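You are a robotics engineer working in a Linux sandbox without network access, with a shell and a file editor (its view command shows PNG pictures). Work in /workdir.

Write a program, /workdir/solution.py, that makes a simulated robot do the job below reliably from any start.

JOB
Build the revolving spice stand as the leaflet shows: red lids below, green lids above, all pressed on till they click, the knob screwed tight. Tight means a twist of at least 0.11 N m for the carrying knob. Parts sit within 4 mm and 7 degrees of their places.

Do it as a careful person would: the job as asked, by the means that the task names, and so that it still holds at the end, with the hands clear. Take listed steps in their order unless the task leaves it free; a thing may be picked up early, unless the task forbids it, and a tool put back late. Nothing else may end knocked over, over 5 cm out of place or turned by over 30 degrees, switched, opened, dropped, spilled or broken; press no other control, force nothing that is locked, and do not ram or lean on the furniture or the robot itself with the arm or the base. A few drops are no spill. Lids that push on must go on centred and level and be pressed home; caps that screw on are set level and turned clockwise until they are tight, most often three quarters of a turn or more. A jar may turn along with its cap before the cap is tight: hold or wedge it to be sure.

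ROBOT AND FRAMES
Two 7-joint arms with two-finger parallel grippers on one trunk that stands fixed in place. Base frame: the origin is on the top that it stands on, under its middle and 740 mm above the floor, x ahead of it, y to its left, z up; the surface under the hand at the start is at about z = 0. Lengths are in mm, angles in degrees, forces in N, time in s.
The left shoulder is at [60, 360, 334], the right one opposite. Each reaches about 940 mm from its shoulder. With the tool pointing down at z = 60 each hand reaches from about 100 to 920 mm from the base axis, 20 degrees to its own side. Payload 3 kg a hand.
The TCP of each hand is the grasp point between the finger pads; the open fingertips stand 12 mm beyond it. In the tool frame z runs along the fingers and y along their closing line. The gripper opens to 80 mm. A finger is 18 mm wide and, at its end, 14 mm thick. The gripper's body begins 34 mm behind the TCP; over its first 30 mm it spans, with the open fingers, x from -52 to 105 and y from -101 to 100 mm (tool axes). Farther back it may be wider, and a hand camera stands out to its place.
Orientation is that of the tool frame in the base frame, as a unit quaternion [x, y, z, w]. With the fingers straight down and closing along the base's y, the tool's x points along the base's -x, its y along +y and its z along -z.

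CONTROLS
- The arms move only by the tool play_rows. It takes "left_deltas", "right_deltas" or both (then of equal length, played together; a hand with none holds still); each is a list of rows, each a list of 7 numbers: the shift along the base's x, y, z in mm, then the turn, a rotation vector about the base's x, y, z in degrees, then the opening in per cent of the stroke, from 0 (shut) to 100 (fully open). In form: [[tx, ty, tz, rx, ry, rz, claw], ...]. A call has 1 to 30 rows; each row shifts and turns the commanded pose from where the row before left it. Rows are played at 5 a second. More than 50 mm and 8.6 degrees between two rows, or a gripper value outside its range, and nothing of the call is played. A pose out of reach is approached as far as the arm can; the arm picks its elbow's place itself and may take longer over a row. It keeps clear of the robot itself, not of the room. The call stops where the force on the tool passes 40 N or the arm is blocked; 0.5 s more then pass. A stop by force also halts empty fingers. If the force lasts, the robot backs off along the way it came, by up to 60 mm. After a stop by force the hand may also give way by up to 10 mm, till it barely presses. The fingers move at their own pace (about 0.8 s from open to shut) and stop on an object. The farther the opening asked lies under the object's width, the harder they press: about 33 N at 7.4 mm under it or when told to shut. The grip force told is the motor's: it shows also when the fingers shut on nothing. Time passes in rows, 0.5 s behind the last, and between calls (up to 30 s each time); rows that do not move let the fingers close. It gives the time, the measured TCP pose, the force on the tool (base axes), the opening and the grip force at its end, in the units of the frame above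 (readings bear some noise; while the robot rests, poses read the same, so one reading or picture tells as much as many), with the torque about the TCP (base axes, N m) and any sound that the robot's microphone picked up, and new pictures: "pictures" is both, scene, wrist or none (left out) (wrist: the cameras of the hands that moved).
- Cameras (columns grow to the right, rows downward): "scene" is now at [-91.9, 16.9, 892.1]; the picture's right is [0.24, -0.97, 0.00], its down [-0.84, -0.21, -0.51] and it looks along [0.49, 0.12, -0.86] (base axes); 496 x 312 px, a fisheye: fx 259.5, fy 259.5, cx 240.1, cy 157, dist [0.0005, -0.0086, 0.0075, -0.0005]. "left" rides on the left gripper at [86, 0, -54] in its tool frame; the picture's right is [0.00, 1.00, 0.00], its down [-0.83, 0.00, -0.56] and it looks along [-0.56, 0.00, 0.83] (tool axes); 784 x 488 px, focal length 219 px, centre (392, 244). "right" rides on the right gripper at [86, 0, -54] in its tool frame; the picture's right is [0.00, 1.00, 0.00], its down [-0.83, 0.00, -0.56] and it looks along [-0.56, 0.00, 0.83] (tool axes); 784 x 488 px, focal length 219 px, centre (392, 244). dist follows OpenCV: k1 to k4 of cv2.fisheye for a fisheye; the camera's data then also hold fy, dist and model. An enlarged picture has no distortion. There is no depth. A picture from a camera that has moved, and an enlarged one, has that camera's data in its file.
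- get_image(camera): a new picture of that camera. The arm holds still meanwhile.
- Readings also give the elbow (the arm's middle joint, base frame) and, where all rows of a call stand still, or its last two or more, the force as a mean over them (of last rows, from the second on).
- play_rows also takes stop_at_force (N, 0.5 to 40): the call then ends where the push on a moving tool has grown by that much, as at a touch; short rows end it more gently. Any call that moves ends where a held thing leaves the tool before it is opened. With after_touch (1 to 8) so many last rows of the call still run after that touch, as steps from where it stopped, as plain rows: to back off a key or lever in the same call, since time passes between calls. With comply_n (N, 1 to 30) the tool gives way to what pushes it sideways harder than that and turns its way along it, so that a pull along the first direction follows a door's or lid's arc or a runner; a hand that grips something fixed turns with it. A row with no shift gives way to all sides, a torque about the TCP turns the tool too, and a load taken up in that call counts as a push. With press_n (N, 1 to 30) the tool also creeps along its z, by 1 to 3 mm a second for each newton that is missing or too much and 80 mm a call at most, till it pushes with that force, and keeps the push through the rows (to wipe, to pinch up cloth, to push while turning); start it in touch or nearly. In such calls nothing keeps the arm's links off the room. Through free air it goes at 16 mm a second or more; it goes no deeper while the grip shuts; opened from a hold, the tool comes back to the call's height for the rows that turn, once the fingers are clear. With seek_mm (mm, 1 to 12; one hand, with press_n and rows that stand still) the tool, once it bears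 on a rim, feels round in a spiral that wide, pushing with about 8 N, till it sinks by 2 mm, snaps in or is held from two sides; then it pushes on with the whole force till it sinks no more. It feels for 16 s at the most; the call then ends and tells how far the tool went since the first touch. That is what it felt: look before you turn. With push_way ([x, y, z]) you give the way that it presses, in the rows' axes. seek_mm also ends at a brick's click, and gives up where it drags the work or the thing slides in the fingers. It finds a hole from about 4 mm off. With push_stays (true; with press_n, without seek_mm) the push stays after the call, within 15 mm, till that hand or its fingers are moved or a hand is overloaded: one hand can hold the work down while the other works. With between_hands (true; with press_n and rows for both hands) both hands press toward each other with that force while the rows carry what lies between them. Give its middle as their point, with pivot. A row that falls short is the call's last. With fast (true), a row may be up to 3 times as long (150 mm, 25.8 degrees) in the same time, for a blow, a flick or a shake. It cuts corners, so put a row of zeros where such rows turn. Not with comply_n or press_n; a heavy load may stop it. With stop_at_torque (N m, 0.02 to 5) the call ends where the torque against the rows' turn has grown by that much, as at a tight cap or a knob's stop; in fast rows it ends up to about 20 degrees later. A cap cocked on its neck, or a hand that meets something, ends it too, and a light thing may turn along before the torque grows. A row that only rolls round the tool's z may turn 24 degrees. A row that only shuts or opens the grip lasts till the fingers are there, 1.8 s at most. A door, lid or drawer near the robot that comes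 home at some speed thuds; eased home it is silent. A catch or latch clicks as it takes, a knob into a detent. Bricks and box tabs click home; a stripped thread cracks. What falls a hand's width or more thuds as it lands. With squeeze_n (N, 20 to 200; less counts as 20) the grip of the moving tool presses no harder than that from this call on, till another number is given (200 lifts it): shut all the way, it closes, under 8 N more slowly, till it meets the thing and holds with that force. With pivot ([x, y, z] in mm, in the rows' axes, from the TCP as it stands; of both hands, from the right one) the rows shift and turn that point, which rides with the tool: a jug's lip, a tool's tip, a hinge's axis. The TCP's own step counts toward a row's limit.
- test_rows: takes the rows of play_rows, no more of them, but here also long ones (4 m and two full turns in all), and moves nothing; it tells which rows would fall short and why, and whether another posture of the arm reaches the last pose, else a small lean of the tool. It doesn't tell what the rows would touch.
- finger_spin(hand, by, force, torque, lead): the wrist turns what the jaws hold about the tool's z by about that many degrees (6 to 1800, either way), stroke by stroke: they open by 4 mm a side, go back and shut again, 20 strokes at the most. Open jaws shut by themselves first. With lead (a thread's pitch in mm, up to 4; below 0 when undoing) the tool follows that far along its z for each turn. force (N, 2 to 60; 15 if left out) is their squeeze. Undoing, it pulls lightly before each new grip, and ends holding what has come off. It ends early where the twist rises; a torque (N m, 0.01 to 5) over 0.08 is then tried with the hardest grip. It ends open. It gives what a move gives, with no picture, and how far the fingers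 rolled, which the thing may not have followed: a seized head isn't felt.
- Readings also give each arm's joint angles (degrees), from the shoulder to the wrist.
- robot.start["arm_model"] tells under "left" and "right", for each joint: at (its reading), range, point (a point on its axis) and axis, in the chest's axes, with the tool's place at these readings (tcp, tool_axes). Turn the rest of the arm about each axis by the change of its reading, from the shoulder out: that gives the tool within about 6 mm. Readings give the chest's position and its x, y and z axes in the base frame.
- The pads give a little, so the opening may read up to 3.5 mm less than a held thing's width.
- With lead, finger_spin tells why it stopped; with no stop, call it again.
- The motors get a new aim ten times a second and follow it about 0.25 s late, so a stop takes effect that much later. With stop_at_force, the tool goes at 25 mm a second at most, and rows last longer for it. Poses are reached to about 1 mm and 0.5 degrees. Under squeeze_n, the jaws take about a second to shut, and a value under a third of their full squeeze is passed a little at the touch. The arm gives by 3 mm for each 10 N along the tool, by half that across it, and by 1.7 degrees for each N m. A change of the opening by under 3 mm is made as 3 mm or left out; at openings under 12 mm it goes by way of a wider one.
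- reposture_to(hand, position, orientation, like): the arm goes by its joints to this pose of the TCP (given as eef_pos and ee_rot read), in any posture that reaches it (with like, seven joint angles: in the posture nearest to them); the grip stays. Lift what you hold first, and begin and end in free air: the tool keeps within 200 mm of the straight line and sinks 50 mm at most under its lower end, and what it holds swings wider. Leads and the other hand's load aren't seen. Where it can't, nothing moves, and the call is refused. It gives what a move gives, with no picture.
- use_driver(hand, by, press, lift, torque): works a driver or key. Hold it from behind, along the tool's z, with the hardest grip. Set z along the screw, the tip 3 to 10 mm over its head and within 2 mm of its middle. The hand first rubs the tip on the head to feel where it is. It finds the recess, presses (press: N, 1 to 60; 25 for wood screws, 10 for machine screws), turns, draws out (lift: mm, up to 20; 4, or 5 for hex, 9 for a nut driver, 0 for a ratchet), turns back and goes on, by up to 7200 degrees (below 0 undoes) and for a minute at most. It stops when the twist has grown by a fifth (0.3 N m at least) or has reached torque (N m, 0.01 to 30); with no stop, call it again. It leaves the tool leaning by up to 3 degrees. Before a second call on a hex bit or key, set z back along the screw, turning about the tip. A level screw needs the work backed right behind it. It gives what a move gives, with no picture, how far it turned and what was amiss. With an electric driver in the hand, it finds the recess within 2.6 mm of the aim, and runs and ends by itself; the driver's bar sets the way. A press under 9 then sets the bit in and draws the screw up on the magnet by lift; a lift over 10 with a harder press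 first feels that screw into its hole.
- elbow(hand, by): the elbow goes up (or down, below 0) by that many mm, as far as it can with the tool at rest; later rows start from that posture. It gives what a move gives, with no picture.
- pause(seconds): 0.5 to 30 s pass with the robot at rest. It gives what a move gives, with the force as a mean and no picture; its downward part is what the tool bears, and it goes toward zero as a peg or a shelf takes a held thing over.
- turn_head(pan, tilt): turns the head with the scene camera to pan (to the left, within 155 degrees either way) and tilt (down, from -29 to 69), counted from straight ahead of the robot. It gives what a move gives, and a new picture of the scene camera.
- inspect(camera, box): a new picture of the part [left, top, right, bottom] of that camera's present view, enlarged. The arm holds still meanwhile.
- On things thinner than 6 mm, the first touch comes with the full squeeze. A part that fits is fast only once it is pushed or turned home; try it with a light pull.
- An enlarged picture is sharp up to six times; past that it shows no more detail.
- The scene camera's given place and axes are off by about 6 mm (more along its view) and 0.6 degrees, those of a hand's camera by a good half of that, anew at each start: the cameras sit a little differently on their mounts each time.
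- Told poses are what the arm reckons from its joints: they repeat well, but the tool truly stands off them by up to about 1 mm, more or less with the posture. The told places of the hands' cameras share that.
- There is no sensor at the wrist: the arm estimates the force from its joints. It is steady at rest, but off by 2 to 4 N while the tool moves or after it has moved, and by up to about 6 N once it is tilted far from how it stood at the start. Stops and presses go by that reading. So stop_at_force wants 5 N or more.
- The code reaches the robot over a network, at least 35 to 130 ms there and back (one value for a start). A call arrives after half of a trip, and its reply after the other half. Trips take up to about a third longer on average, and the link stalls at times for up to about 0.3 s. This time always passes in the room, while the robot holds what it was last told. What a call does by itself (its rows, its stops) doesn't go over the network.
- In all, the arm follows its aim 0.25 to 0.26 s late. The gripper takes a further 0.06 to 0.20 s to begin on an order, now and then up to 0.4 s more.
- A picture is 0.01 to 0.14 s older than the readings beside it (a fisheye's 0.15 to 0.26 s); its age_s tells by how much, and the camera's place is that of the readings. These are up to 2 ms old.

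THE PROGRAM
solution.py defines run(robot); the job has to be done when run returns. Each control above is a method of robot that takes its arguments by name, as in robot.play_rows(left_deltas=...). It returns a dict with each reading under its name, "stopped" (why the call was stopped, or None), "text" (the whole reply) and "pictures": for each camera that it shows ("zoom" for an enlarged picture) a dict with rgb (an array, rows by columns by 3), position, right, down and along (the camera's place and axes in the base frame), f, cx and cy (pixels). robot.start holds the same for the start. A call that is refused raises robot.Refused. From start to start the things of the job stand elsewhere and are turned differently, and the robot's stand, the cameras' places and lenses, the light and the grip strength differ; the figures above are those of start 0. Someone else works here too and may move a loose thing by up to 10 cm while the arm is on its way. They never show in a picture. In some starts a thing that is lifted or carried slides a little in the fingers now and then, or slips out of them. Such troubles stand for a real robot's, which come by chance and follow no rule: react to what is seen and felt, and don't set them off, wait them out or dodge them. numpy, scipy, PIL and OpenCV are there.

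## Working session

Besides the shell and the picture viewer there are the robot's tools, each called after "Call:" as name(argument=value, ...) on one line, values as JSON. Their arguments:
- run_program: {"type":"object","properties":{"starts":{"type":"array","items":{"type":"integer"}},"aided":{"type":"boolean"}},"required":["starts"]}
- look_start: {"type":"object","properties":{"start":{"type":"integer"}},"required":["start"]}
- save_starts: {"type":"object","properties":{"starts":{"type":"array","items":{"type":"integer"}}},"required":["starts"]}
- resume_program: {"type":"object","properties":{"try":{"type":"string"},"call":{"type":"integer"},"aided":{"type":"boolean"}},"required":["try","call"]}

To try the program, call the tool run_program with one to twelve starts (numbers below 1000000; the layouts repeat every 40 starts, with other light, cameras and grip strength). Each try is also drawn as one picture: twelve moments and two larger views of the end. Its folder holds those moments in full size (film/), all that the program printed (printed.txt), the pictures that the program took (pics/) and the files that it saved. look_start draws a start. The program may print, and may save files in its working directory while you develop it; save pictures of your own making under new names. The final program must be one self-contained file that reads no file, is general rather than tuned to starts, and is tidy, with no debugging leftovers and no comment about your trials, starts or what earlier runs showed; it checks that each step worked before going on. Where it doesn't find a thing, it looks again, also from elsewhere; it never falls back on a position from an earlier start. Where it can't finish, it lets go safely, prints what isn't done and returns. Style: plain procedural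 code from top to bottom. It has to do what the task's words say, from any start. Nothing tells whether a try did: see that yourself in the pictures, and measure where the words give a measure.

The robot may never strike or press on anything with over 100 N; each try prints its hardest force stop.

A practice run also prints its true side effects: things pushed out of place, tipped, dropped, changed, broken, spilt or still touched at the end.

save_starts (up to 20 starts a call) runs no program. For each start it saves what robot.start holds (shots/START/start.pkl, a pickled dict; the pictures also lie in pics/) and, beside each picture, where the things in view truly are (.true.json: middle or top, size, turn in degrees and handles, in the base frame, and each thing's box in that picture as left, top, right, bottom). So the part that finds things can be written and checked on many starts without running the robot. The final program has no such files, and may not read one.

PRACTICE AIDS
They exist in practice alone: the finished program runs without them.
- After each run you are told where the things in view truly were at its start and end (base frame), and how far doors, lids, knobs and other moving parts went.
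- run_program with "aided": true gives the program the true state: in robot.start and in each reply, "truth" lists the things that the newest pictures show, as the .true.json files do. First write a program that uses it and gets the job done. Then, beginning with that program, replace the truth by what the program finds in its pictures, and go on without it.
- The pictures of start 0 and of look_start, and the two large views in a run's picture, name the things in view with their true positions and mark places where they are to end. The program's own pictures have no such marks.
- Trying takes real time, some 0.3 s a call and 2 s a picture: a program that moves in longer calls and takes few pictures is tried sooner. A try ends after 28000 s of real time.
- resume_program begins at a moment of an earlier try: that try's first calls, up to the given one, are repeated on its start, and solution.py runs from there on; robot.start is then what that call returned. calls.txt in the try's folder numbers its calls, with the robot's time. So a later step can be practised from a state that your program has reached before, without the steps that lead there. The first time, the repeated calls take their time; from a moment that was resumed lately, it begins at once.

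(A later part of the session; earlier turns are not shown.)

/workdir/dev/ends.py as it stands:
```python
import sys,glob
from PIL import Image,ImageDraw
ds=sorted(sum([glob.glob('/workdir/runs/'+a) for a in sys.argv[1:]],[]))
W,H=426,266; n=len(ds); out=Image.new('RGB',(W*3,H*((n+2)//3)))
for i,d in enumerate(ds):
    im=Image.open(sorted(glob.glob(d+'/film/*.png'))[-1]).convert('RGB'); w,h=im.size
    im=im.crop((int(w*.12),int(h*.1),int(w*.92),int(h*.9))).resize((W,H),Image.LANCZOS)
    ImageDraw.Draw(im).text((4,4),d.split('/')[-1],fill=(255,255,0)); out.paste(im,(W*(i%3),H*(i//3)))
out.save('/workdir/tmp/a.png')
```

View /workdir/tmp/a.png

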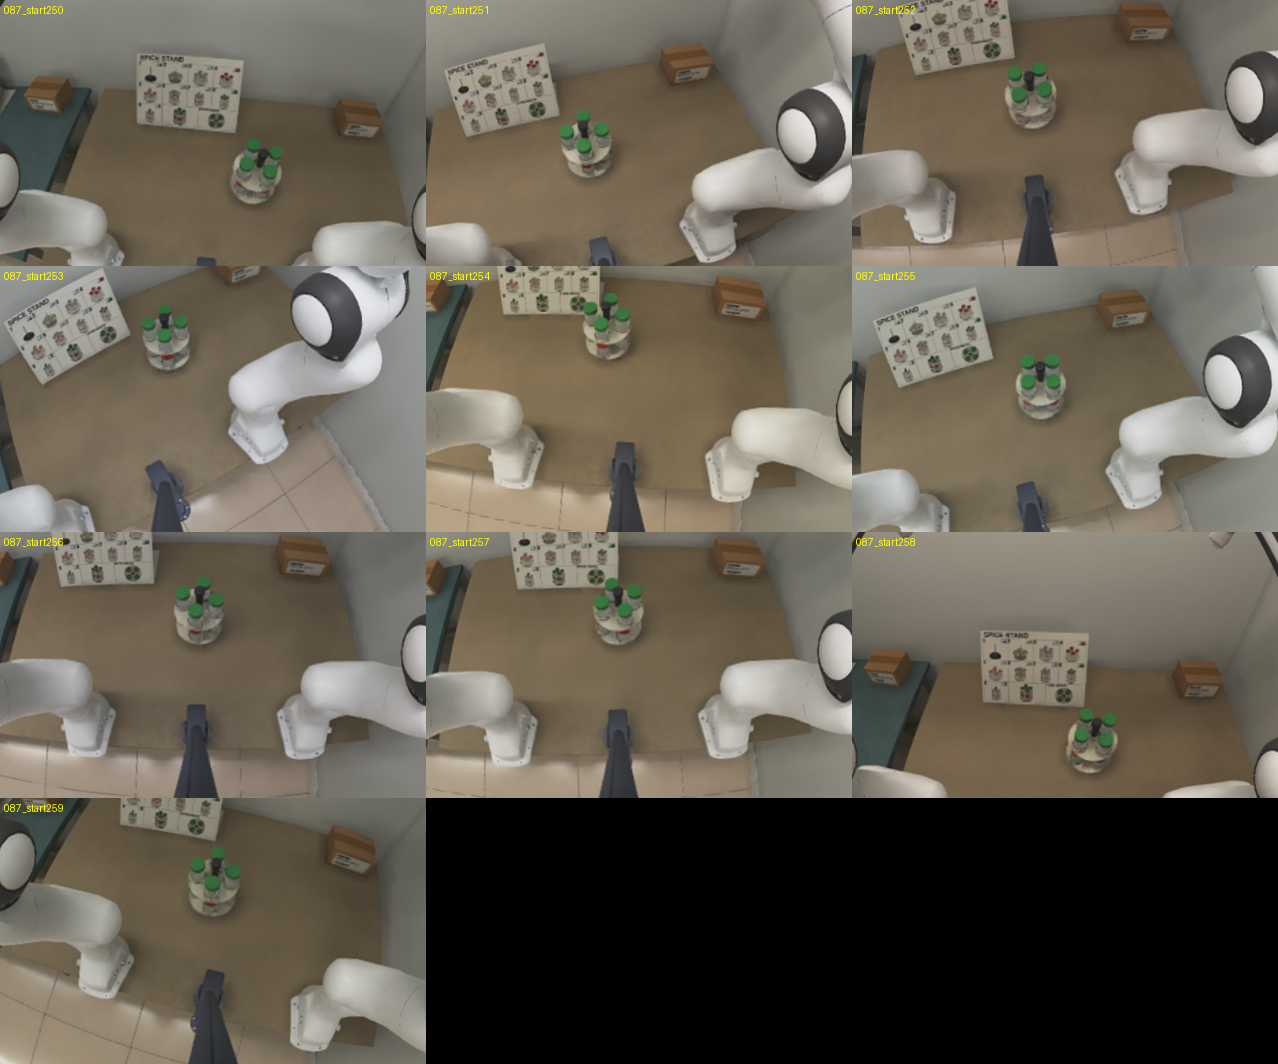

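Call:
run_program(starts=[270,271,272,273,274,275,276,277,278,279])

```text
start 270: the program ran to its end; ended at 1278 s after 856 calls; force stops 0; side effects: none; picture: runs/088_start270/film.png
truly, at the start (base frame, mm): spice stand foot middle [372.0, 76.0, 81.0], turned -91.0 degrees; jar carousel middle [478.0, 262.0, 15.0], turned -87.0 degrees; spice jar middle [335.0, 421.0, 34.0], turned -126.0 degrees; spice jar middle [412.0, 540.0, 34.0], turned 36.0 degrees; spice jar middle [253.0, 320.0, 34.0], turned -158.0 degrees; spice jar middle [411.0, 415.0, 34.0], turned -4.0 degrees; jar carousel middle [551.0, -69.0, 15.0], turned -5.0 degrees; spice jar middle [482.0, -389.0, 34.0], turned 71.0 degrees; spice jar middle [224.0, -19.0, 34.0], turned 71.0 degrees; spice jar middle [475.0, -305.0, 34.0], turned -98.0 degrees; spice jar middle [403.0, -95.0, 34.0], turned 146.0 degrees; spacer tube middle [237.0, 66.0, 35.0], turned 171.0 degrees; jar lid middle [521.0, 99.0, 9.0], turned -140.0 degrees; jar lid middle [122.0, -210.0, 9.0], turned 168.0 degrees; jar lid middle [692.0, -238.0, 9.0], turned -111.0 degrees; jar lid middle [344.0, -212.0, 9.0], turned -171.0 degrees
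truly, at the end (base frame, mm): spice stand foot middle [372.0, 76.0, 81.0], turned -92.0 degrees; jar carousel middle [373.0, 76.0, 135.0], turned -160.0 degrees; spice jar middle [324.0, 98.0, 158.0], turned 148.0 degrees; spice jar middle [420.0, 53.0, 158.0], turned 42.0 degrees; spice jar middle [348.0, 29.0, 58.0], turned 84.0 degrees; spice jar middle [395.0, 125.0, 158.0], turned -59.0 degrees; jar carousel middle [372.0, 77.0, 35.0], turned -72.0 degrees; spice jar middle [324.0, 101.0, 58.0], turned -153.0 degrees; spice jar middle [350.0, 27.0, 158.0], turned 75.0 degrees; spice jar middle [420.0, 52.0, 58.0], turned -51.0 degrees; spice jar middle [396.0, 124.0, 58.0], turned 150.0 degrees; spacer tube middle [373.0, 76.0, 85.0], turned -126.0 degrees; jar lid middle [396.0, 124.0, 91.0], turned 162.0 degrees; jar lid middle [348.0, 29.0, 91.0], turned 18.0 degrees; jar lid middle [324.0, 101.0, 91.0], turned 89.0 degrees; jar lid middle [420.0, 52.0, 91.0], turned -154.0 degrees
Looking again: the carousel is not where it was.
Planning anew: the right hand finds no way to the green lid.
The stand is built and its knob is tight.

start 271: the program ran to its end; ended at 1349 s after 960 calls; force stops 0; side effects: none; picture: runs/088_start271/film.png
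truly, at the start (base frame, mm): spice stand foot middle [411.0, 17.0, 81.0], turned -164.0 degrees; jar carousel middle [417.0, 239.0, 15.0], turned -90.0 degrees; spice jar middle [247.0, 140.0, 34.0], turned -1.0 degrees; spice jar middle [169.0, 202.0, 34.0], turned 44.0 degrees; spice jar middle [271.0, 389.0, 34.0], turned 80.0 degrees; jar carousel middle [499.0, -199.0, 15.0], turned 175.0 degrees; spice jar middle [357.0, -209.0, 34.0], turned 17.0 degrees; spice jar middle [276.0, -423.0, 34.0], turned -81.0 degrees; spice jar middle [314.0, -333.0, 34.0], turned 135.0 degrees; spice jar middle [412.0, -523.0, 34.0], turned 173.0 degrees; spacer tube middle [91.0, -28.0, 35.0], turned 30.0 degrees; jar lid middle [420.0, 409.0, 9.0], turned 9.0 degrees; jar lid middle [272.0, 18.0, 9.0], turned -80.0 degrees; jar lid middle [81.0, 172.0, 9.0], turned 43.0 degrees; jar lid middle [84.0, -128.0, 9.0], turned 121.0 degrees; jar lid middle [225.0, -207.0, 9.0], turned 151.0 degrees
truly, at the end (base frame, mm): spice stand foot middle [410.0, 17.0, 81.0], turned -165.0 degrees; jar carousel middle [411.0, 18.0, 135.0], turned -58.0 degrees; spice jar middle [463.0, 6.0, 158.0], turned 105.0 degrees; spice jar middle [358.0, 32.0, 158.0], turned 125.0 degrees; spice jar middle [398.0, -34.0, 158.0], turned -146.0 degrees; jar carousel middle [410.0, 18.0, 35.0], turned -147.0 degrees; spice jar middle [399.0, -34.0, 58.0], turned 47.0 degrees; spice jar middle [462.0, 7.0, 58.0], turned -170.0 degrees; spice jar middle [357.0, 30.0, 58.0], turned 93.0 degrees; spice jar middle [423.0, 70.0, 158.0], turned -108.0 degrees; jar lid middle [357.0, 30.0, 91.0], turned -121.0 degrees; jar lid middle [399.0, -34.0, 91.0], turned 17.0 degrees; jar lid middle [358.0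, 32.0, 191.0], turned -176.0 degrees; jar lid middle [398.0, -34.0, 191.0], turned 74.0 degrees; jar lid middle [423.0, 70.0, 191.0], turned -174.0 degrees; jar lid middle [463.0, 6.0, 191.0], turned -36.0 degrees
Looking again: the left hand lost its load.
Looking again: the left hand lost its load.
The stand is built and its knob is tight.

start 272: the program ran to its end; ended at 1656 s after 1099 calls; force stops 0; side effects: none; picture: runs/088_start272/film.png
truly, at the start (base frame, mm): spice stand foot middle [330.0, -296.0, 81.0], turned -93.0 degrees; jar carousel middle [437.0, -103.0, 15.0], turned -92.0 degrees; spice jar middle [410.0, 31.0, 34.0], turned -15.0 degrees; spice jar middle [276.0, 250.0, 34.0], turned 33.0 degrees; spice jar middle [200.0, 188.0, 34.0], turned 9.0 degrees; spice jar middle [486.0, 47.0, 34.0], turned 26.0 degrees; jar carousel middle [571.0, -449.0, 15.0], turned 124.0 degrees; spice jar middle [316.0, -727.0, 34.0], turned 22.0 degrees; spice jar middle [406.0, -760.0, 34.0], turned 27.0 degrees; spice jar middle [607.0, -609.0, 34.0], turned -18.0 degrees; spice jar middle [292.0, -653.0, 34.0], turned -79.0 degrees; spacer tube middle [174.0, 93.0, 35.0], turned 54.0 degrees; jar lid middle [116.0, -62.0, 9.0], turned -88.0 degrees; jar lid middle [319.0, -449.0, 9.0], turned -43.0 degrees; jar lid middle [315.0, 129.0, 9.0], turned -119.0 degrees; jar lid middle [485.0, -645.0, 9.0], turned 105.0 degrees
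truly, at the end (base frame, mm): jar carousel middle [360.0, -124.0, 35.0], turned 163.0 degrees; spice jar middle [335.0, -77.0, 58.0], turned -137.0 degrees; spice jar middle [312.0, -149.0, 58.0], turned -104.0 degrees; spice jar middle [404.0, -97.0, 158.0], turned -52.0 degrees; spice jar middle [385.0, -172.0, 58.0], turned -36.0 degrees; jar carousel middle [358.0, -125.0, 135.0], turned 166.0 degrees; spice jar middle [312.0, -153.0, 158.0], turned 6.0 degrees; spice jar middle [407.0, -99.0, 58.0], turned 86.0 degrees; spice jar middle [331.0, -79.0, 158.0], turned 143.0 degrees; spice jar middle [386.0, -172.0, 158.0], turned 40.0 degrees; jar lid middle [385.0, -172.0, 91.0], turned -61.0 degrees; jar lid middle [407.0, -99.0, 91.0], turned 148.0 degrees; jar lid middle [386.0, -172.0, 191.0], turned -110.0 degrees; jar lid middle [331.0, -79.0, 191.0], turned -146.0 degrees; jar lid middle [312.0, -153.0, 191.0], turned -10.0 degrees; jar lid middle [404.0, -97.0, 191.0], turned 130.0 degrees
Looking again: the stand had to be drawn out.
Planning anew: the right hand finds no way to the green lid.
Looking again: the right hand lost its load.
The stand is built and its knob is tight.

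start 273: the program ran to its end; ended at 1309 s after 892 calls; force stops 0; side effects: none; picture: runs/088_start273/film.png
truly, at the start (base frame, mm): spice stand foot middle [385.0, 23.0, 81.0], turned 2.0 degrees; jar carousel middle [486.0, 357.0, 15.0], turned -91.0 degrees; spice jar middle [334.0, 614.0, 34.0], turned 0.0 degrees; spice jar middle [343.0, 369.0, 34.0], turned -142.0 degrees; spice jar middle [419.0, 529.0, 34.0], turned 172.0 degrees; jar carousel middle [638.0, 26.0, 15.0], turned 63.0 degrees; spice jar middle [591.0, -325.0, 34.0], turned -159.0 degrees; spice jar middle [477.0, -161.0, 34.0], turned 15.0 degrees; spice jar middle [152.0, -58.0, 34.0], turned 140.0 degrees; spice jar middle [343.0, -352.0, 34.0], turned -177.0 degrees; spacer tube middle [167.0, 170.0, 35.0], turned -126.0 degrees; jar lid middle [432.0, 171.0, 9.0], turned 99.0 degrees; jar lid middle [173.0, 115.0, 9.0], turned 90.0 degrees; jar lid middle [336.0, 498.0, 9.0], turned -54.0 degrees; jar lid middle [588.0, -225.0, 9.0], turned -148.0 degrees; jar lid middle [438.0, -282.0, 9.0], turned -148.0 degrees
truly, at the end (base frame, mm): spice stand foot middle [385.0, 23.0, 81.0], turned 0.0 degrees; jar carousel middle [385.0, 22.0, 135.0], turned -167.0 degrees; spice jar middle [430.0, -6.0, 158.0], turned -33.0 degrees; spice jar middle [340.0, 51.0, 58.0], turned -84.0 degrees; spice jar middle [357.0, -23.0, 158.0], turned 94.0 degrees; spice jar middle [414.0, 68.0, 158.0], turned -56.0 degrees; jar carousel middle [385.0, 23.0, 35.0], turned 13.0 degrees; spice jar middle [356.0, -22.0, 58.0], turned -115.0 degrees; spice jar middle [340.0, 52.0, 158.0], turned -77.0 degrees; spice jar middle [430.0, -5.0, 58.0], turned -118.0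 degrees; jar lid middle [356.0, -22.0, 91.0], turned 154.0 degrees; jar lid middle [414.0, 68.0, 191.0], turned -135.0 degrees; jar lid middle [357.0, -23.0, 191.0], turned -101.0 degrees; jar lid middle [340.0, 52.0, 191.0], turned 36.0 degrees; jar lid middle [430.0, -6.0, 191.0], turned -56.0 degrees; carrying knob middle [385.0, 23.0, 189.0], turned -58.0 degrees
Looking again: the left hand lost its load.
The stand is built and its knob is tight.

start 274: the program ran to its end; ended at 1315 s after 903 calls; force stops 0; side effects: none; picture: runs/088_start274/film.png
truly, at the start (base frame, mm): spice stand foot middle [507.0, -33.0, 81.0], turned 113.0 degrees; jar carousel middle [478.0, 176.0, 15.0], turned -86.0 degrees; spice jar middle [279.0, 141.0, 34.0], turned -81.0 degrees; spice jar middle [404.0, 482.0, 34.0], turned 0.0 degrees; spice jar middle [451.0, 391.0, 34.0], turned 163.0 degrees; spice jar middle [336.0, 230.0, 34.0], turned 98.0 degrees; jar carousel middle [485.0, -220.0, 15.0], turned -90.0 degrees; spice jar middle [142.0, -174.0, 34.0], turned 72.0 degrees; spice jar middle [439.0, -456.0, 34.0], turned -63.0 degrees; spice jar middle [663.0, -327.0, 34.0], turned 83.0 degrees; spice jar middle [298.0, -272.0, 34.0], turned 52.0 degrees; spacer tube middle [218.0, 32.0, 35.0], turned -12.0 degrees; jar lid middle [375.0, -46.0, 9.0], turned -176.0 degrees; jar lid middle [347.0, 81.0, 9.0], turned -104.0 degrees; jar lid middle [169.0, 254.0, 9.0], turned -5.0 degrees; jar lid middle [216.0, -334.0, 9.0], turned 99.0 degrees
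truly, at the end (base frame, mm): spice stand foot middle [507.0, -33.0, 81.0], turned 113.0 degrees; jar carousel middle [507.0, -33.0, 35.0], turned -88.0 degrees; spice jar middle [467.0, 3.0, 58.0], turned -21.0 degrees; spice jar middle [467.0, 2.0, 158.0], turned -10.0 degrees; spice jar middle [543.0, 7.0, 158.0], turned 105.0 degrees; spice jar middle [543.0, 6.0, 58.0], turned 69.0 degrees; jar carousel middle [507.0, -33.0, 135.0], turned -86.0 degrees; spice jar middle [473.0, -74.0, 158.0], turned -58.0 degrees; spice jar middle [471.0, -72.0, 58.0], turned -166.0 degrees; spice jar middle [546.0, -69.0, 58.0], turned 23.0 degrees; spice jar middle [548.0, -68.0, 158.0], turned 115.0 degrees; spacer tube middle [507.0, -33.0, 85.0], turned -56.0 degrees; jar lid middle [543.0, 6.0, 91.0], turned -131.0 degrees; jar lid middle [546.0, -69.0, 91.0], turned 137.0 degrees; jar lid middle [467.0, 3.0, 91.0], turned -108.0 degrees; jar lid middle [471.0, -72.0, 91.0], turned -20.0 degrees
Looking again: the carousel has moved.
The stand is built and its knob is tight.

start 275: the program ran to its end; ended at 1074 s after 745 calls; force stops 0; side effects: none; picture: runs/088_start275/film.png
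truly, at the start (base frame, mm): spice stand foot middle [452.0, -242.0, 81.0], turned 85.0 degrees; jar carousel middle [480.0, -56.0, 15.0], turned -94.0 degrees; spice jar middle [226.0, -74.0, 34.0], turned -97.0 degrees; spice jar middle [341.0, -88.0, 34.0], turned 117.0 degrees; spice jar middle [474.0, 115.0, 34.0], turned 106.0 degrees; spice jar middle [383.0, 212.0, 34.0], turned 77.0 degrees; jar carousel middle [564.0, -449.0, 15.0], turned 10.0 degrees; spice jar middle [294.0, -330.0, 34.0], turned 114.0 degrees; spice jar middle [400.0, -609.0, 34.0], turned -143.0 degrees; spice jar middle [376.0, -381.0, 34.0], turned 22.0 degrees; spice jar middle [521.0, -643.0, 34.0], turned 159.0 degrees; spacer tube middle [158.0, -199.0, 35.0], turned -118.0 degrees; jar lid middle [156.0, -28.0, 9.0], turned 88.0 degrees; jar lid middle [323.0, -554.0, 9.0], turned 18.0 degrees; jar lid middle [248.0, 165.0, 9.0], turned 14.0 degrees; jar lid middle [310.0, -670.0, 9.0], turned -107.0 degrees
truly, at the end (base frame, mm): spice stand foot middle [452.0, -241.0, 81.0], turned 83.0 degrees; jar carousel middle [452.0, -241.0, 135.0], turned -72.0 degrees; spice jar middle [478.0, -194.0, 58.0], turned -35.0 degrees; spice jar middle [476.0, -193.0, 158.0], turned 120.0 degrees; spice jar middle [406.0, -215.0, 58.0], turned 165.0 degrees; spice jar middle [404.0, -216.0, 158.0], turned -24.0 degrees; jar carousel middle [453.0, -241.0, 35.0], turned -74.0 degrees; spice jar middle [427.0, -289.0, 58.0], turned 101.0 degrees; spice jar middle [428.0, -288.0, 158.0], turned -96.0 degrees; spice jar middle [500.0, -265.0, 158.0], turned 69.0 degrees; spice jar middle [499.0, -267.0, 58.0], turned 144.0 degrees; spacer tube middle [452.0, -241.0, 85.0], turned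 -102.0 degrees; jar lid middle [406.0, -215.0, 91.0], turned 120.0 degrees; jar lid middle [478.0, -194.0, 91.0], turned 109.0 degrees; jar lid middle [427.0, -289.0, 91.0], turned -105.0 degrees; jar lid middle [499.0, -267.0, 91.0], turned -106.0 degrees
The stand is built and its knob is tight.

start 276: the program ran to its end; ended at 1739 s after 1274 calls; force stops 0; side effects: none; picture: runs/088_start276/film.png
truly, at the start (base frame, mm): spice stand foot middle [300.0, -23.0, 81.0], turned -86.0 degrees; jar carousel middle [390.0, 166.0, 15.0], turned 102.0 degrees; spice jar middle [484.0, 385.0, 34.0], turned -86.0 degrees; spice jar middle [237.0, 274.0, 34.0], turned 159.0 degrees; spice jar middle [322.0, 324.0, 34.0], turned 151.0 degrees; spice jar middle [492.0, 311.0, 34.0], turned 39.0 degrees; jar carousel middle [532.0, -240.0, 15.0], turned -12.0 degrees; spice jar middle [74.0, -235.0, 34.0], turned -124.0 degrees; spice jar middle [393.0, -388.0, 34.0], turned -39.0 degrees; spice jar middle [185.0, -307.0, 34.0], turned 54.0 degrees; spice jar middle [262.0, -350.0, 34.0], turned -33.0 degrees; spacer tube middle [314.0, -276.0, 35.0], turned -10.0 degrees; jar lid middle [296.0, -192.0, 9.0], turned 180.0 degrees; jar lid middle [215.0, -183.0, 9.0], turned -28.0 degrees; jar lid middle [243.0, 199.0, 9.0], turned 117.0 degrees; jar lid middle [283.0, -464.0, 9.0], turned 19.0 degrees
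truly, at the end (base frame, mm): spice stand foot middle [300.0, -23.0, 81.0], turned -86.0 degrees; jar carousel middle [301.0, -23.0, 135.0], turned 79.0 degrees; spice jar middle [254.0, -49.0, 58.0], turned -161.0 degrees; spice jar middle [345.0, 8.0, 158.0], turned 101.0 degrees; spice jar middle [331.0, -67.0, 158.0], turned -17.0 degrees; jar carousel middle [300.0, -23.0, 35.0], turned -16.0 degrees; spice jar middle [274.0, 24.0, 58.0], turned 42.0 degrees; spice jar middle [326.0, -70.0, 58.0], turned -175.0 degrees; spice jar middle [257.0, -53.0, 158.0], turned -121.0 degrees; spice jar middle [271.0, 21.0, 158.0], turned -47.0 degrees; jar lid middle [326.0, -70.0, 91.0], turned 5.0 degrees; jar lid middle [271.0, 21.0, 191.0], turned -33.0 degrees; jar lid middle [331.0, -67.0, 191.0], turned -118.0 degrees; jar lid middle [345.0, 8.0, 191.0], turned -3.0 degrees; jar lid middle [257.0, -53.0, 191.0], turned -155.0 degrees; carrying knob middle [300.0, -23.0, 189.0], turned -108.0 degrees
Planning anew: the right hand finds no way to the jar.
Planning anew: the right hand finds no way to the jar.
Planning anew: the right hand finds no way to the jar.
Looking again: the jar is not where it was.
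Looking again: the left hand stopped short: stopped (left hand): the held thing left the tool; the commanded pose is now the measured one.
Looking again: the left hand lost its load.
Looking again: the right hand stopped short: stopped (right hand): the held thing left the tool; the commanded pose is now the measured one.
Looking again: the right hand lost its load.
Looking again: the right hand lost its load.
The stand is built and its knob is tight.

start 277: the program ran to its end; ended at 1125 s after 744 calls; force stops 0; side effects: none; picture: runs/088_start277/film.png
truly, at the start (base frame, mm): spice stand foot middle [477.0, -42.0, 81.0], turned -96.0 degrees; jar carousel middle [498.0, 150.0, 15.0], turned -96.0 degrees; spice jar middle [197.0, 367.0, 34.0], turned 162.0 degrees; spice jar middle [451.0, 378.0, 34.0], turned 86.0 degrees; spice jar middle [535.0, 381.0, 34.0], turned -2.0 degrees; spice jar middle [524.0, 480.0, 34.0], turned -164.0 degrees; jar carousel middle [575.0, -244.0, 15.0], turned -73.0 degrees; spice jar middle [495.0, -538.0, 34.0], turned -32.0 degrees; spice jar middle [294.0, -296.0, 34.0], turned 61.0 degrees; spice jar middle [407.0, -287.0, 34.0], turned 136.0 degrees; spice jar middle [568.0, -456.0, 34.0], turned -100.0 degrees; spacer tube middle [331.0, -25.0, 35.0], turned 18.0 degrees; jar lid middle [272.0, -53.0, 9.0], turned 77.0 degrees; jar lid middle [523.0, 311.0, 9.0], turned -49.0 degrees; jar lid middle [308.0, 145.0, 9.0], turned 15.0 degrees; jar lid middle [186.0, 2.0, 9.0], turned -13.0 degrees
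truly, at the end (base frame, mm): spice stand foot middle [477.0, -42.0, 81.0], turned -96.0 degrees; jar carousel middle [477.0, -42.0, 135.0], turned -51.0 degrees; spice jar middle [531.0, -48.0, 158.0], turned -174.0 degrees; spice jar middle [473.0, -95.0, 158.0], turned 50.0 degrees; spice jar middle [483.0, 11.0, 158.0], turned -41.0 degrees; spice jar middle [425.0, -36.0, 158.0], turned 100.0 degrees; jar carousel middle [478.0, -42.0, 35.0], turned -58.0 degrees; spice jar middle [465.0, -94.0, 58.0], turned -14.0 degrees; spice jar middle [530.0, -54.0, 58.0], turned 137.0 degrees; spice jar middle [425.0, -29.0, 58.0], turned 75.0 degrees; spice jar middle [490.0, 10.0, 58.0], turned -23.0 degrees; spacer tube middle [478.0, -42.0, 85.0], turned 69.0 degrees; jar lid middle [530.0, -54.0, 91.0], turned 152.0 degrees; jar lid middle [465.0, -94.0, 91.0], turned 104.0 degrees; jar lid middle [425.0, -29.0, 91.0], turned -141.0 degrees; jar lid middle [490.0, 10.0, 91.0], turned 15.0 degrees
The stand is built and its knob is tight.

start 278: the program ran to its end; ended at 1767 s after 1260 calls; force stops 0; side effects: none; picture: runs/088_start278/film.png
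truly, at the start (base frame, mm): spice stand foot middle [379.0, 143.0, 81.0], turned -82.0 degrees; jar carousel middle [495.0, 331.0, 15.0], turned -88.0 degrees; spice jar middle [437.0, 541.0, 34.0], turned 93.0 degrees; spice jar middle [466.0, 470.0, 34.0], turned 128.0 degrees; spice jar middle [373.0, 460.0, 34.0], turned 167.0 degrees; jar carousel middle [542.0, -53.0, 15.0], turned 5.0 degrees; spice jar middle [232.0, -163.0, 34.0], turned -127.0 degrees; spice jar middle [317.0, -287.0, 34.0], turned 65.0 degrees; spice jar middle [382.0, -100.0, 34.0], turned -9.0 degrees; spice jar middle [363.0, 5.0, 34.0], turned -33.0 degrees; spacer tube middle [250.0, 495.0, 35.0], turned 48.0 degrees; jar lid middle [239.0, 278.0, 9.0], turned -77.0 degrees; jar lid middle [517.0, -216.0, 9.0], turned -108.0 degrees; jar lid middle [518.0, 634.0, 9.0], turned -172.0 degrees; jar lid middle [497.0, 154.0, 9.0], turned 82.0 degrees; jar lid middle [141.0, -202.0, 9.0], turned -122.0 degrees
truly, at the end (base frame, mm): spice stand foot middle [379.0, 142.0, 81.0], turned -83.0 degrees; jar carousel middle [379.0, 143.0, 35.0], turned -75.0 degrees; spice jar middle [403.0, 190.0, 158.0], turned 4.0 degrees; spice jar middle [356.0, 95.0, 158.0], turned -147.0 degrees; spice jar middle [427.0, 118.0, 158.0], turned 103.0 degrees; spice jar middle [332.0, 167.0, 158.0], turned 165.0 degrees; jar carousel middle [379.0, 143.0, 135.0], turned 18.0 degrees; spice jar middle [353.0, 97.0, 58.0], turned -82.0 degrees; spice jar middle [426.0, 115.0, 58.0], turned 129.0 degrees; spice jar middle [332.0, 169.0, 58.0], turned 78.0 degrees; jar lid middle [426.0, 115.0, 91.0], turned -74.0 degrees; jar lid middle [353.0, 97.0, 91.0], turned 92.0 degrees; jar lid middle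 [356.0, 95.0, 191.0], turned 120.0 degrees; jar lid middle [332.0, 167.0, 191.0], turned -94.0 degrees; jar lid middle [427.0, 118.0, 191.0], turned -92.0 degrees; jar lid middle [403.0, 190.0, 191.0], turned 155.0 degrees
Looking again: the left hand lost its load.
Looking again: the left hand lost its load.
Looking again: the left hand lost its load.
Looking again: the left hand lost its load.
The stand is built and its knob is tight.

start 279: the program ran to its end; ended at 1117 s after 736 calls; force stops 0; side effects: none; picture: runs/088_start279/film.png
truly, at the start (base frame, mm): spice stand foot middle [368.0, 75.0, 81.0], turned -86.0 degrees; jar carousel middle [513.0, 288.0, 15.0], turned -93.0 degrees; spice jar middle [140.0, 214.0, 34.0], turned 52.0 degrees; spice jar middle [421.0, 558.0, 34.0], turned -136.0 degrees; spice jar middle [495.0, 439.0, 34.0], turned 77.0 degrees; spice jar middle [417.0, 451.0, 34.0], turned -74.0 degrees; jar carousel middle [608.0, -83.0, 15.0], turned -18.0 degrees; spice jar middle [341.0, -210.0, 34.0], turned 108.0 degrees; spice jar middle [233.0, -342.0, 34.0], turned 158.0 degrees; spice jar middle [561.0, -306.0, 34.0], turned 141.0 degrees; spice jar middle [482.0, -273.0, 34.0], turned 150.0 degrees; spacer tube middle [229.0, 95.0, 35.0], turned -28.0 degrees; jar lid middle [523.0, 90.0, 9.0], turned -16.0 degrees; jar lid middle [313.0, -333.0, 9.0], turned -49.0 degrees; jar lid middle [366.0, 297.0, 9.0], turned 55.0 degrees; jar lid middle [263.0, -102.0, 9.0], turned -176.0 degrees
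truly, at the end (base frame, mm): spice stand foot middle [368.0, 75.0, 81.0], turned -86.0 degrees; jar carousel middle [368.0, 75.0, 135.0], turned -162.0 degrees; spice jar middle [343.0, 28.0, 158.0], turned -51.0 degrees; spice jar middle [416.0, 51.0, 158.0], turned -149.0 degrees; spice jar middle [414.0, 49.0, 58.0], turned 16.0 degrees; spice jar middle [393.0, 123.0, 158.0], turned -132.0 degrees; jar carousel middle [368.0, 75.0, 35.0], turned 17.0 degrees; spice jar middle [343.0, 28.0, 58.0], turned 124.0 degrees; spice jar middle [320.0, 100.0, 158.0], turned -6.0 degrees; spice jar middle [394.0, 122.0, 58.0], turned -143.0 degrees; spice jar middle [321.0, 101.0, 58.0], turned -88.0 degrees; spacer tube middle [368.0, 75.0, 85.0], turned 84.0 degrees; jar lid middle [414.0, 49.0, 91.0], turned -62.0 degrees; jar lid middle [343.0, 28.0, 91.0], turned -4.0 degrees; jar lid middle [394.0, 122.0, 91.0], turned 26.0 degrees; jar lid middle [321.0, 101.0, 91.0], turned 97.0 degrees
The stand is built and its knob is tight.
```

```bash
cd /workdir && cmp solution.py runs/088_start270/solution.py && echo same && python3 dev/ends.py '088_*' && ls -la tmp/a.png && wc solution.py && ls src runs | tail -60
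```

```text
same
-rw-r--r-- 1 agent agent 1032739 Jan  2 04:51 tmp/a.png
 2017 12514 92633 solution.py
084_start240
084_start241
084_start242
084_start243
084_start244
084_start245
084_start246
084_start247
084_start248
084_start249
085_start248
086_start248
087_start250
087_start251
087_start252
087_start253
087_start254
087_start255
087_start256
087_start257
087_start258
087_start259
088_start270
088_start271
088_start272
088_start273
088_start274
088_start275
088_start276
088_start277
088_start278
088_start279
h_11_0.pkl
h_20_1.pkl
h_20_2.pkl
h_22_0.pkl
h_22_1.pkl
h_22_2.pkl
h_23_0.pkl
h_23_1.pkl
h_23_2.pkl
h_24_1.pkl
h_24_2.pkl
h_26_1.pkl
h_26_2.pkl
h_6_0.pkl

src:
00_head.py
05_parts.py
10_geometry.py
20_robot.py
30_room.py
40_vision.py
50_survey.py
60_handling.py
65_fallen.py
67_site.py
70_steps.py
80_begin.py
```

View /workdir/tmp/a.png

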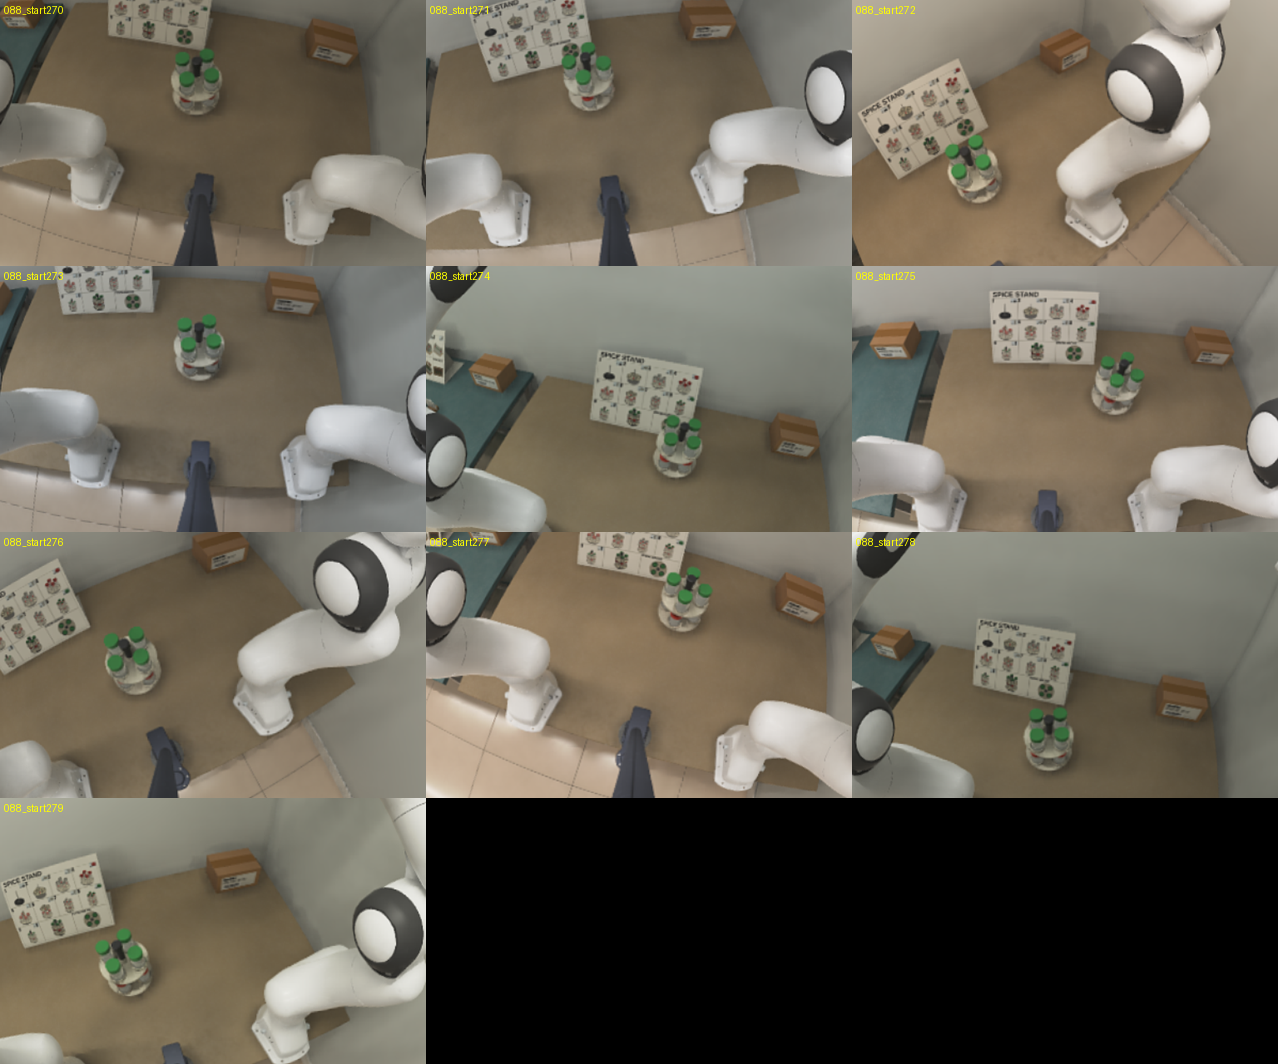

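```bash
cd /workdir && python3 -m py_compile solution.py && grep -nE "open\(|pickle|imwrite|\.save\(|truth|aided|np\.load|debug|DEBUG|TODO|import " solution.py; echo ---; grep -niE "#.*(start [0-9]|trial|earlier run|practice|tried)" solution.py; echo ---; sed -n 1,30p solution.py; echo ---; for d in runs/088_*; do echo "$d: $(tail -n 2 $d/printed.txt | tr '\n' '|')"; done
```

```text
6:from itertools import product
8:import cv2
9:import numpy as np
10:from scipy import ndimage
11:from scipy.optimize import least_squares
12:from scipy.spatial import cKDTree
13:from scipy.spatial.distance import cdist
14:from scipy.spatial.transform import Rotation
---
---
"""Builds the revolving spice stand in the order of its leaflet.

Units are mm, degrees and N. A part is a dict with its kind, the middle of its
underside p and its rotation R (z along its axis), both in the base frame.
"""
from itertools import product

import cv2
import numpy as np
from scipy import ndimage
from scipy.optimize import least_squares
from scipy.spatial import cKDTree
from scipy.spatial.distance import cdist
from scipy.spatial.transform import Rotation

SIDE = {'left': 1, 'right': -1}
OTHER = {'left': 'right', 'right': 'left'}
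UP = np.array([0.0, 0.0, 1.0])
STANDING, LYING, INVERTED = range(3)
STROKE = 80.0
JOINT_RANGE = np.array([[-164, 164], [-99, 99], [-164, 164], [6, 174],
                        [-164, 164], [-33, 179], [-209, 119]], float)
PARKED = np.array([0, -25, 0, 85, 0, 90, -45], float)

state = {}


class Failed(Exception):
    """A step that went wrong, so that the table has to be looked over again."""

---
runs/088_start270: Planning anew: the right hand finds no way to the green lid.|The stand is built and its knob is tight.|
runs/088_start271: Looking again: the left hand lost its load.|The stand is built and its knob is tight.|
runs/088_start272: Looking again: the right hand lost its load.|The stand is built and its knob is tight.|
runs/088_start273: Looking again: the left hand lost its load.|The stand is built and its knob is tight.|
runs/088_start274: Looking again: the carousel has moved.|The stand is built and its knob is tight.|
runs/088_start275: The stand is built and its knob is tight.|
runs/088_start276: Looking again: the right hand lost its load.|The stand is built and its knob is tight.|
runs/088_start277: The stand is built and its knob is tight.|
runs/088_start278: Looking again: the left hand lost its load.|The stand is built and its knob is tight.|
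runs/088_start279: The stand is built and its knob is tight.|
```

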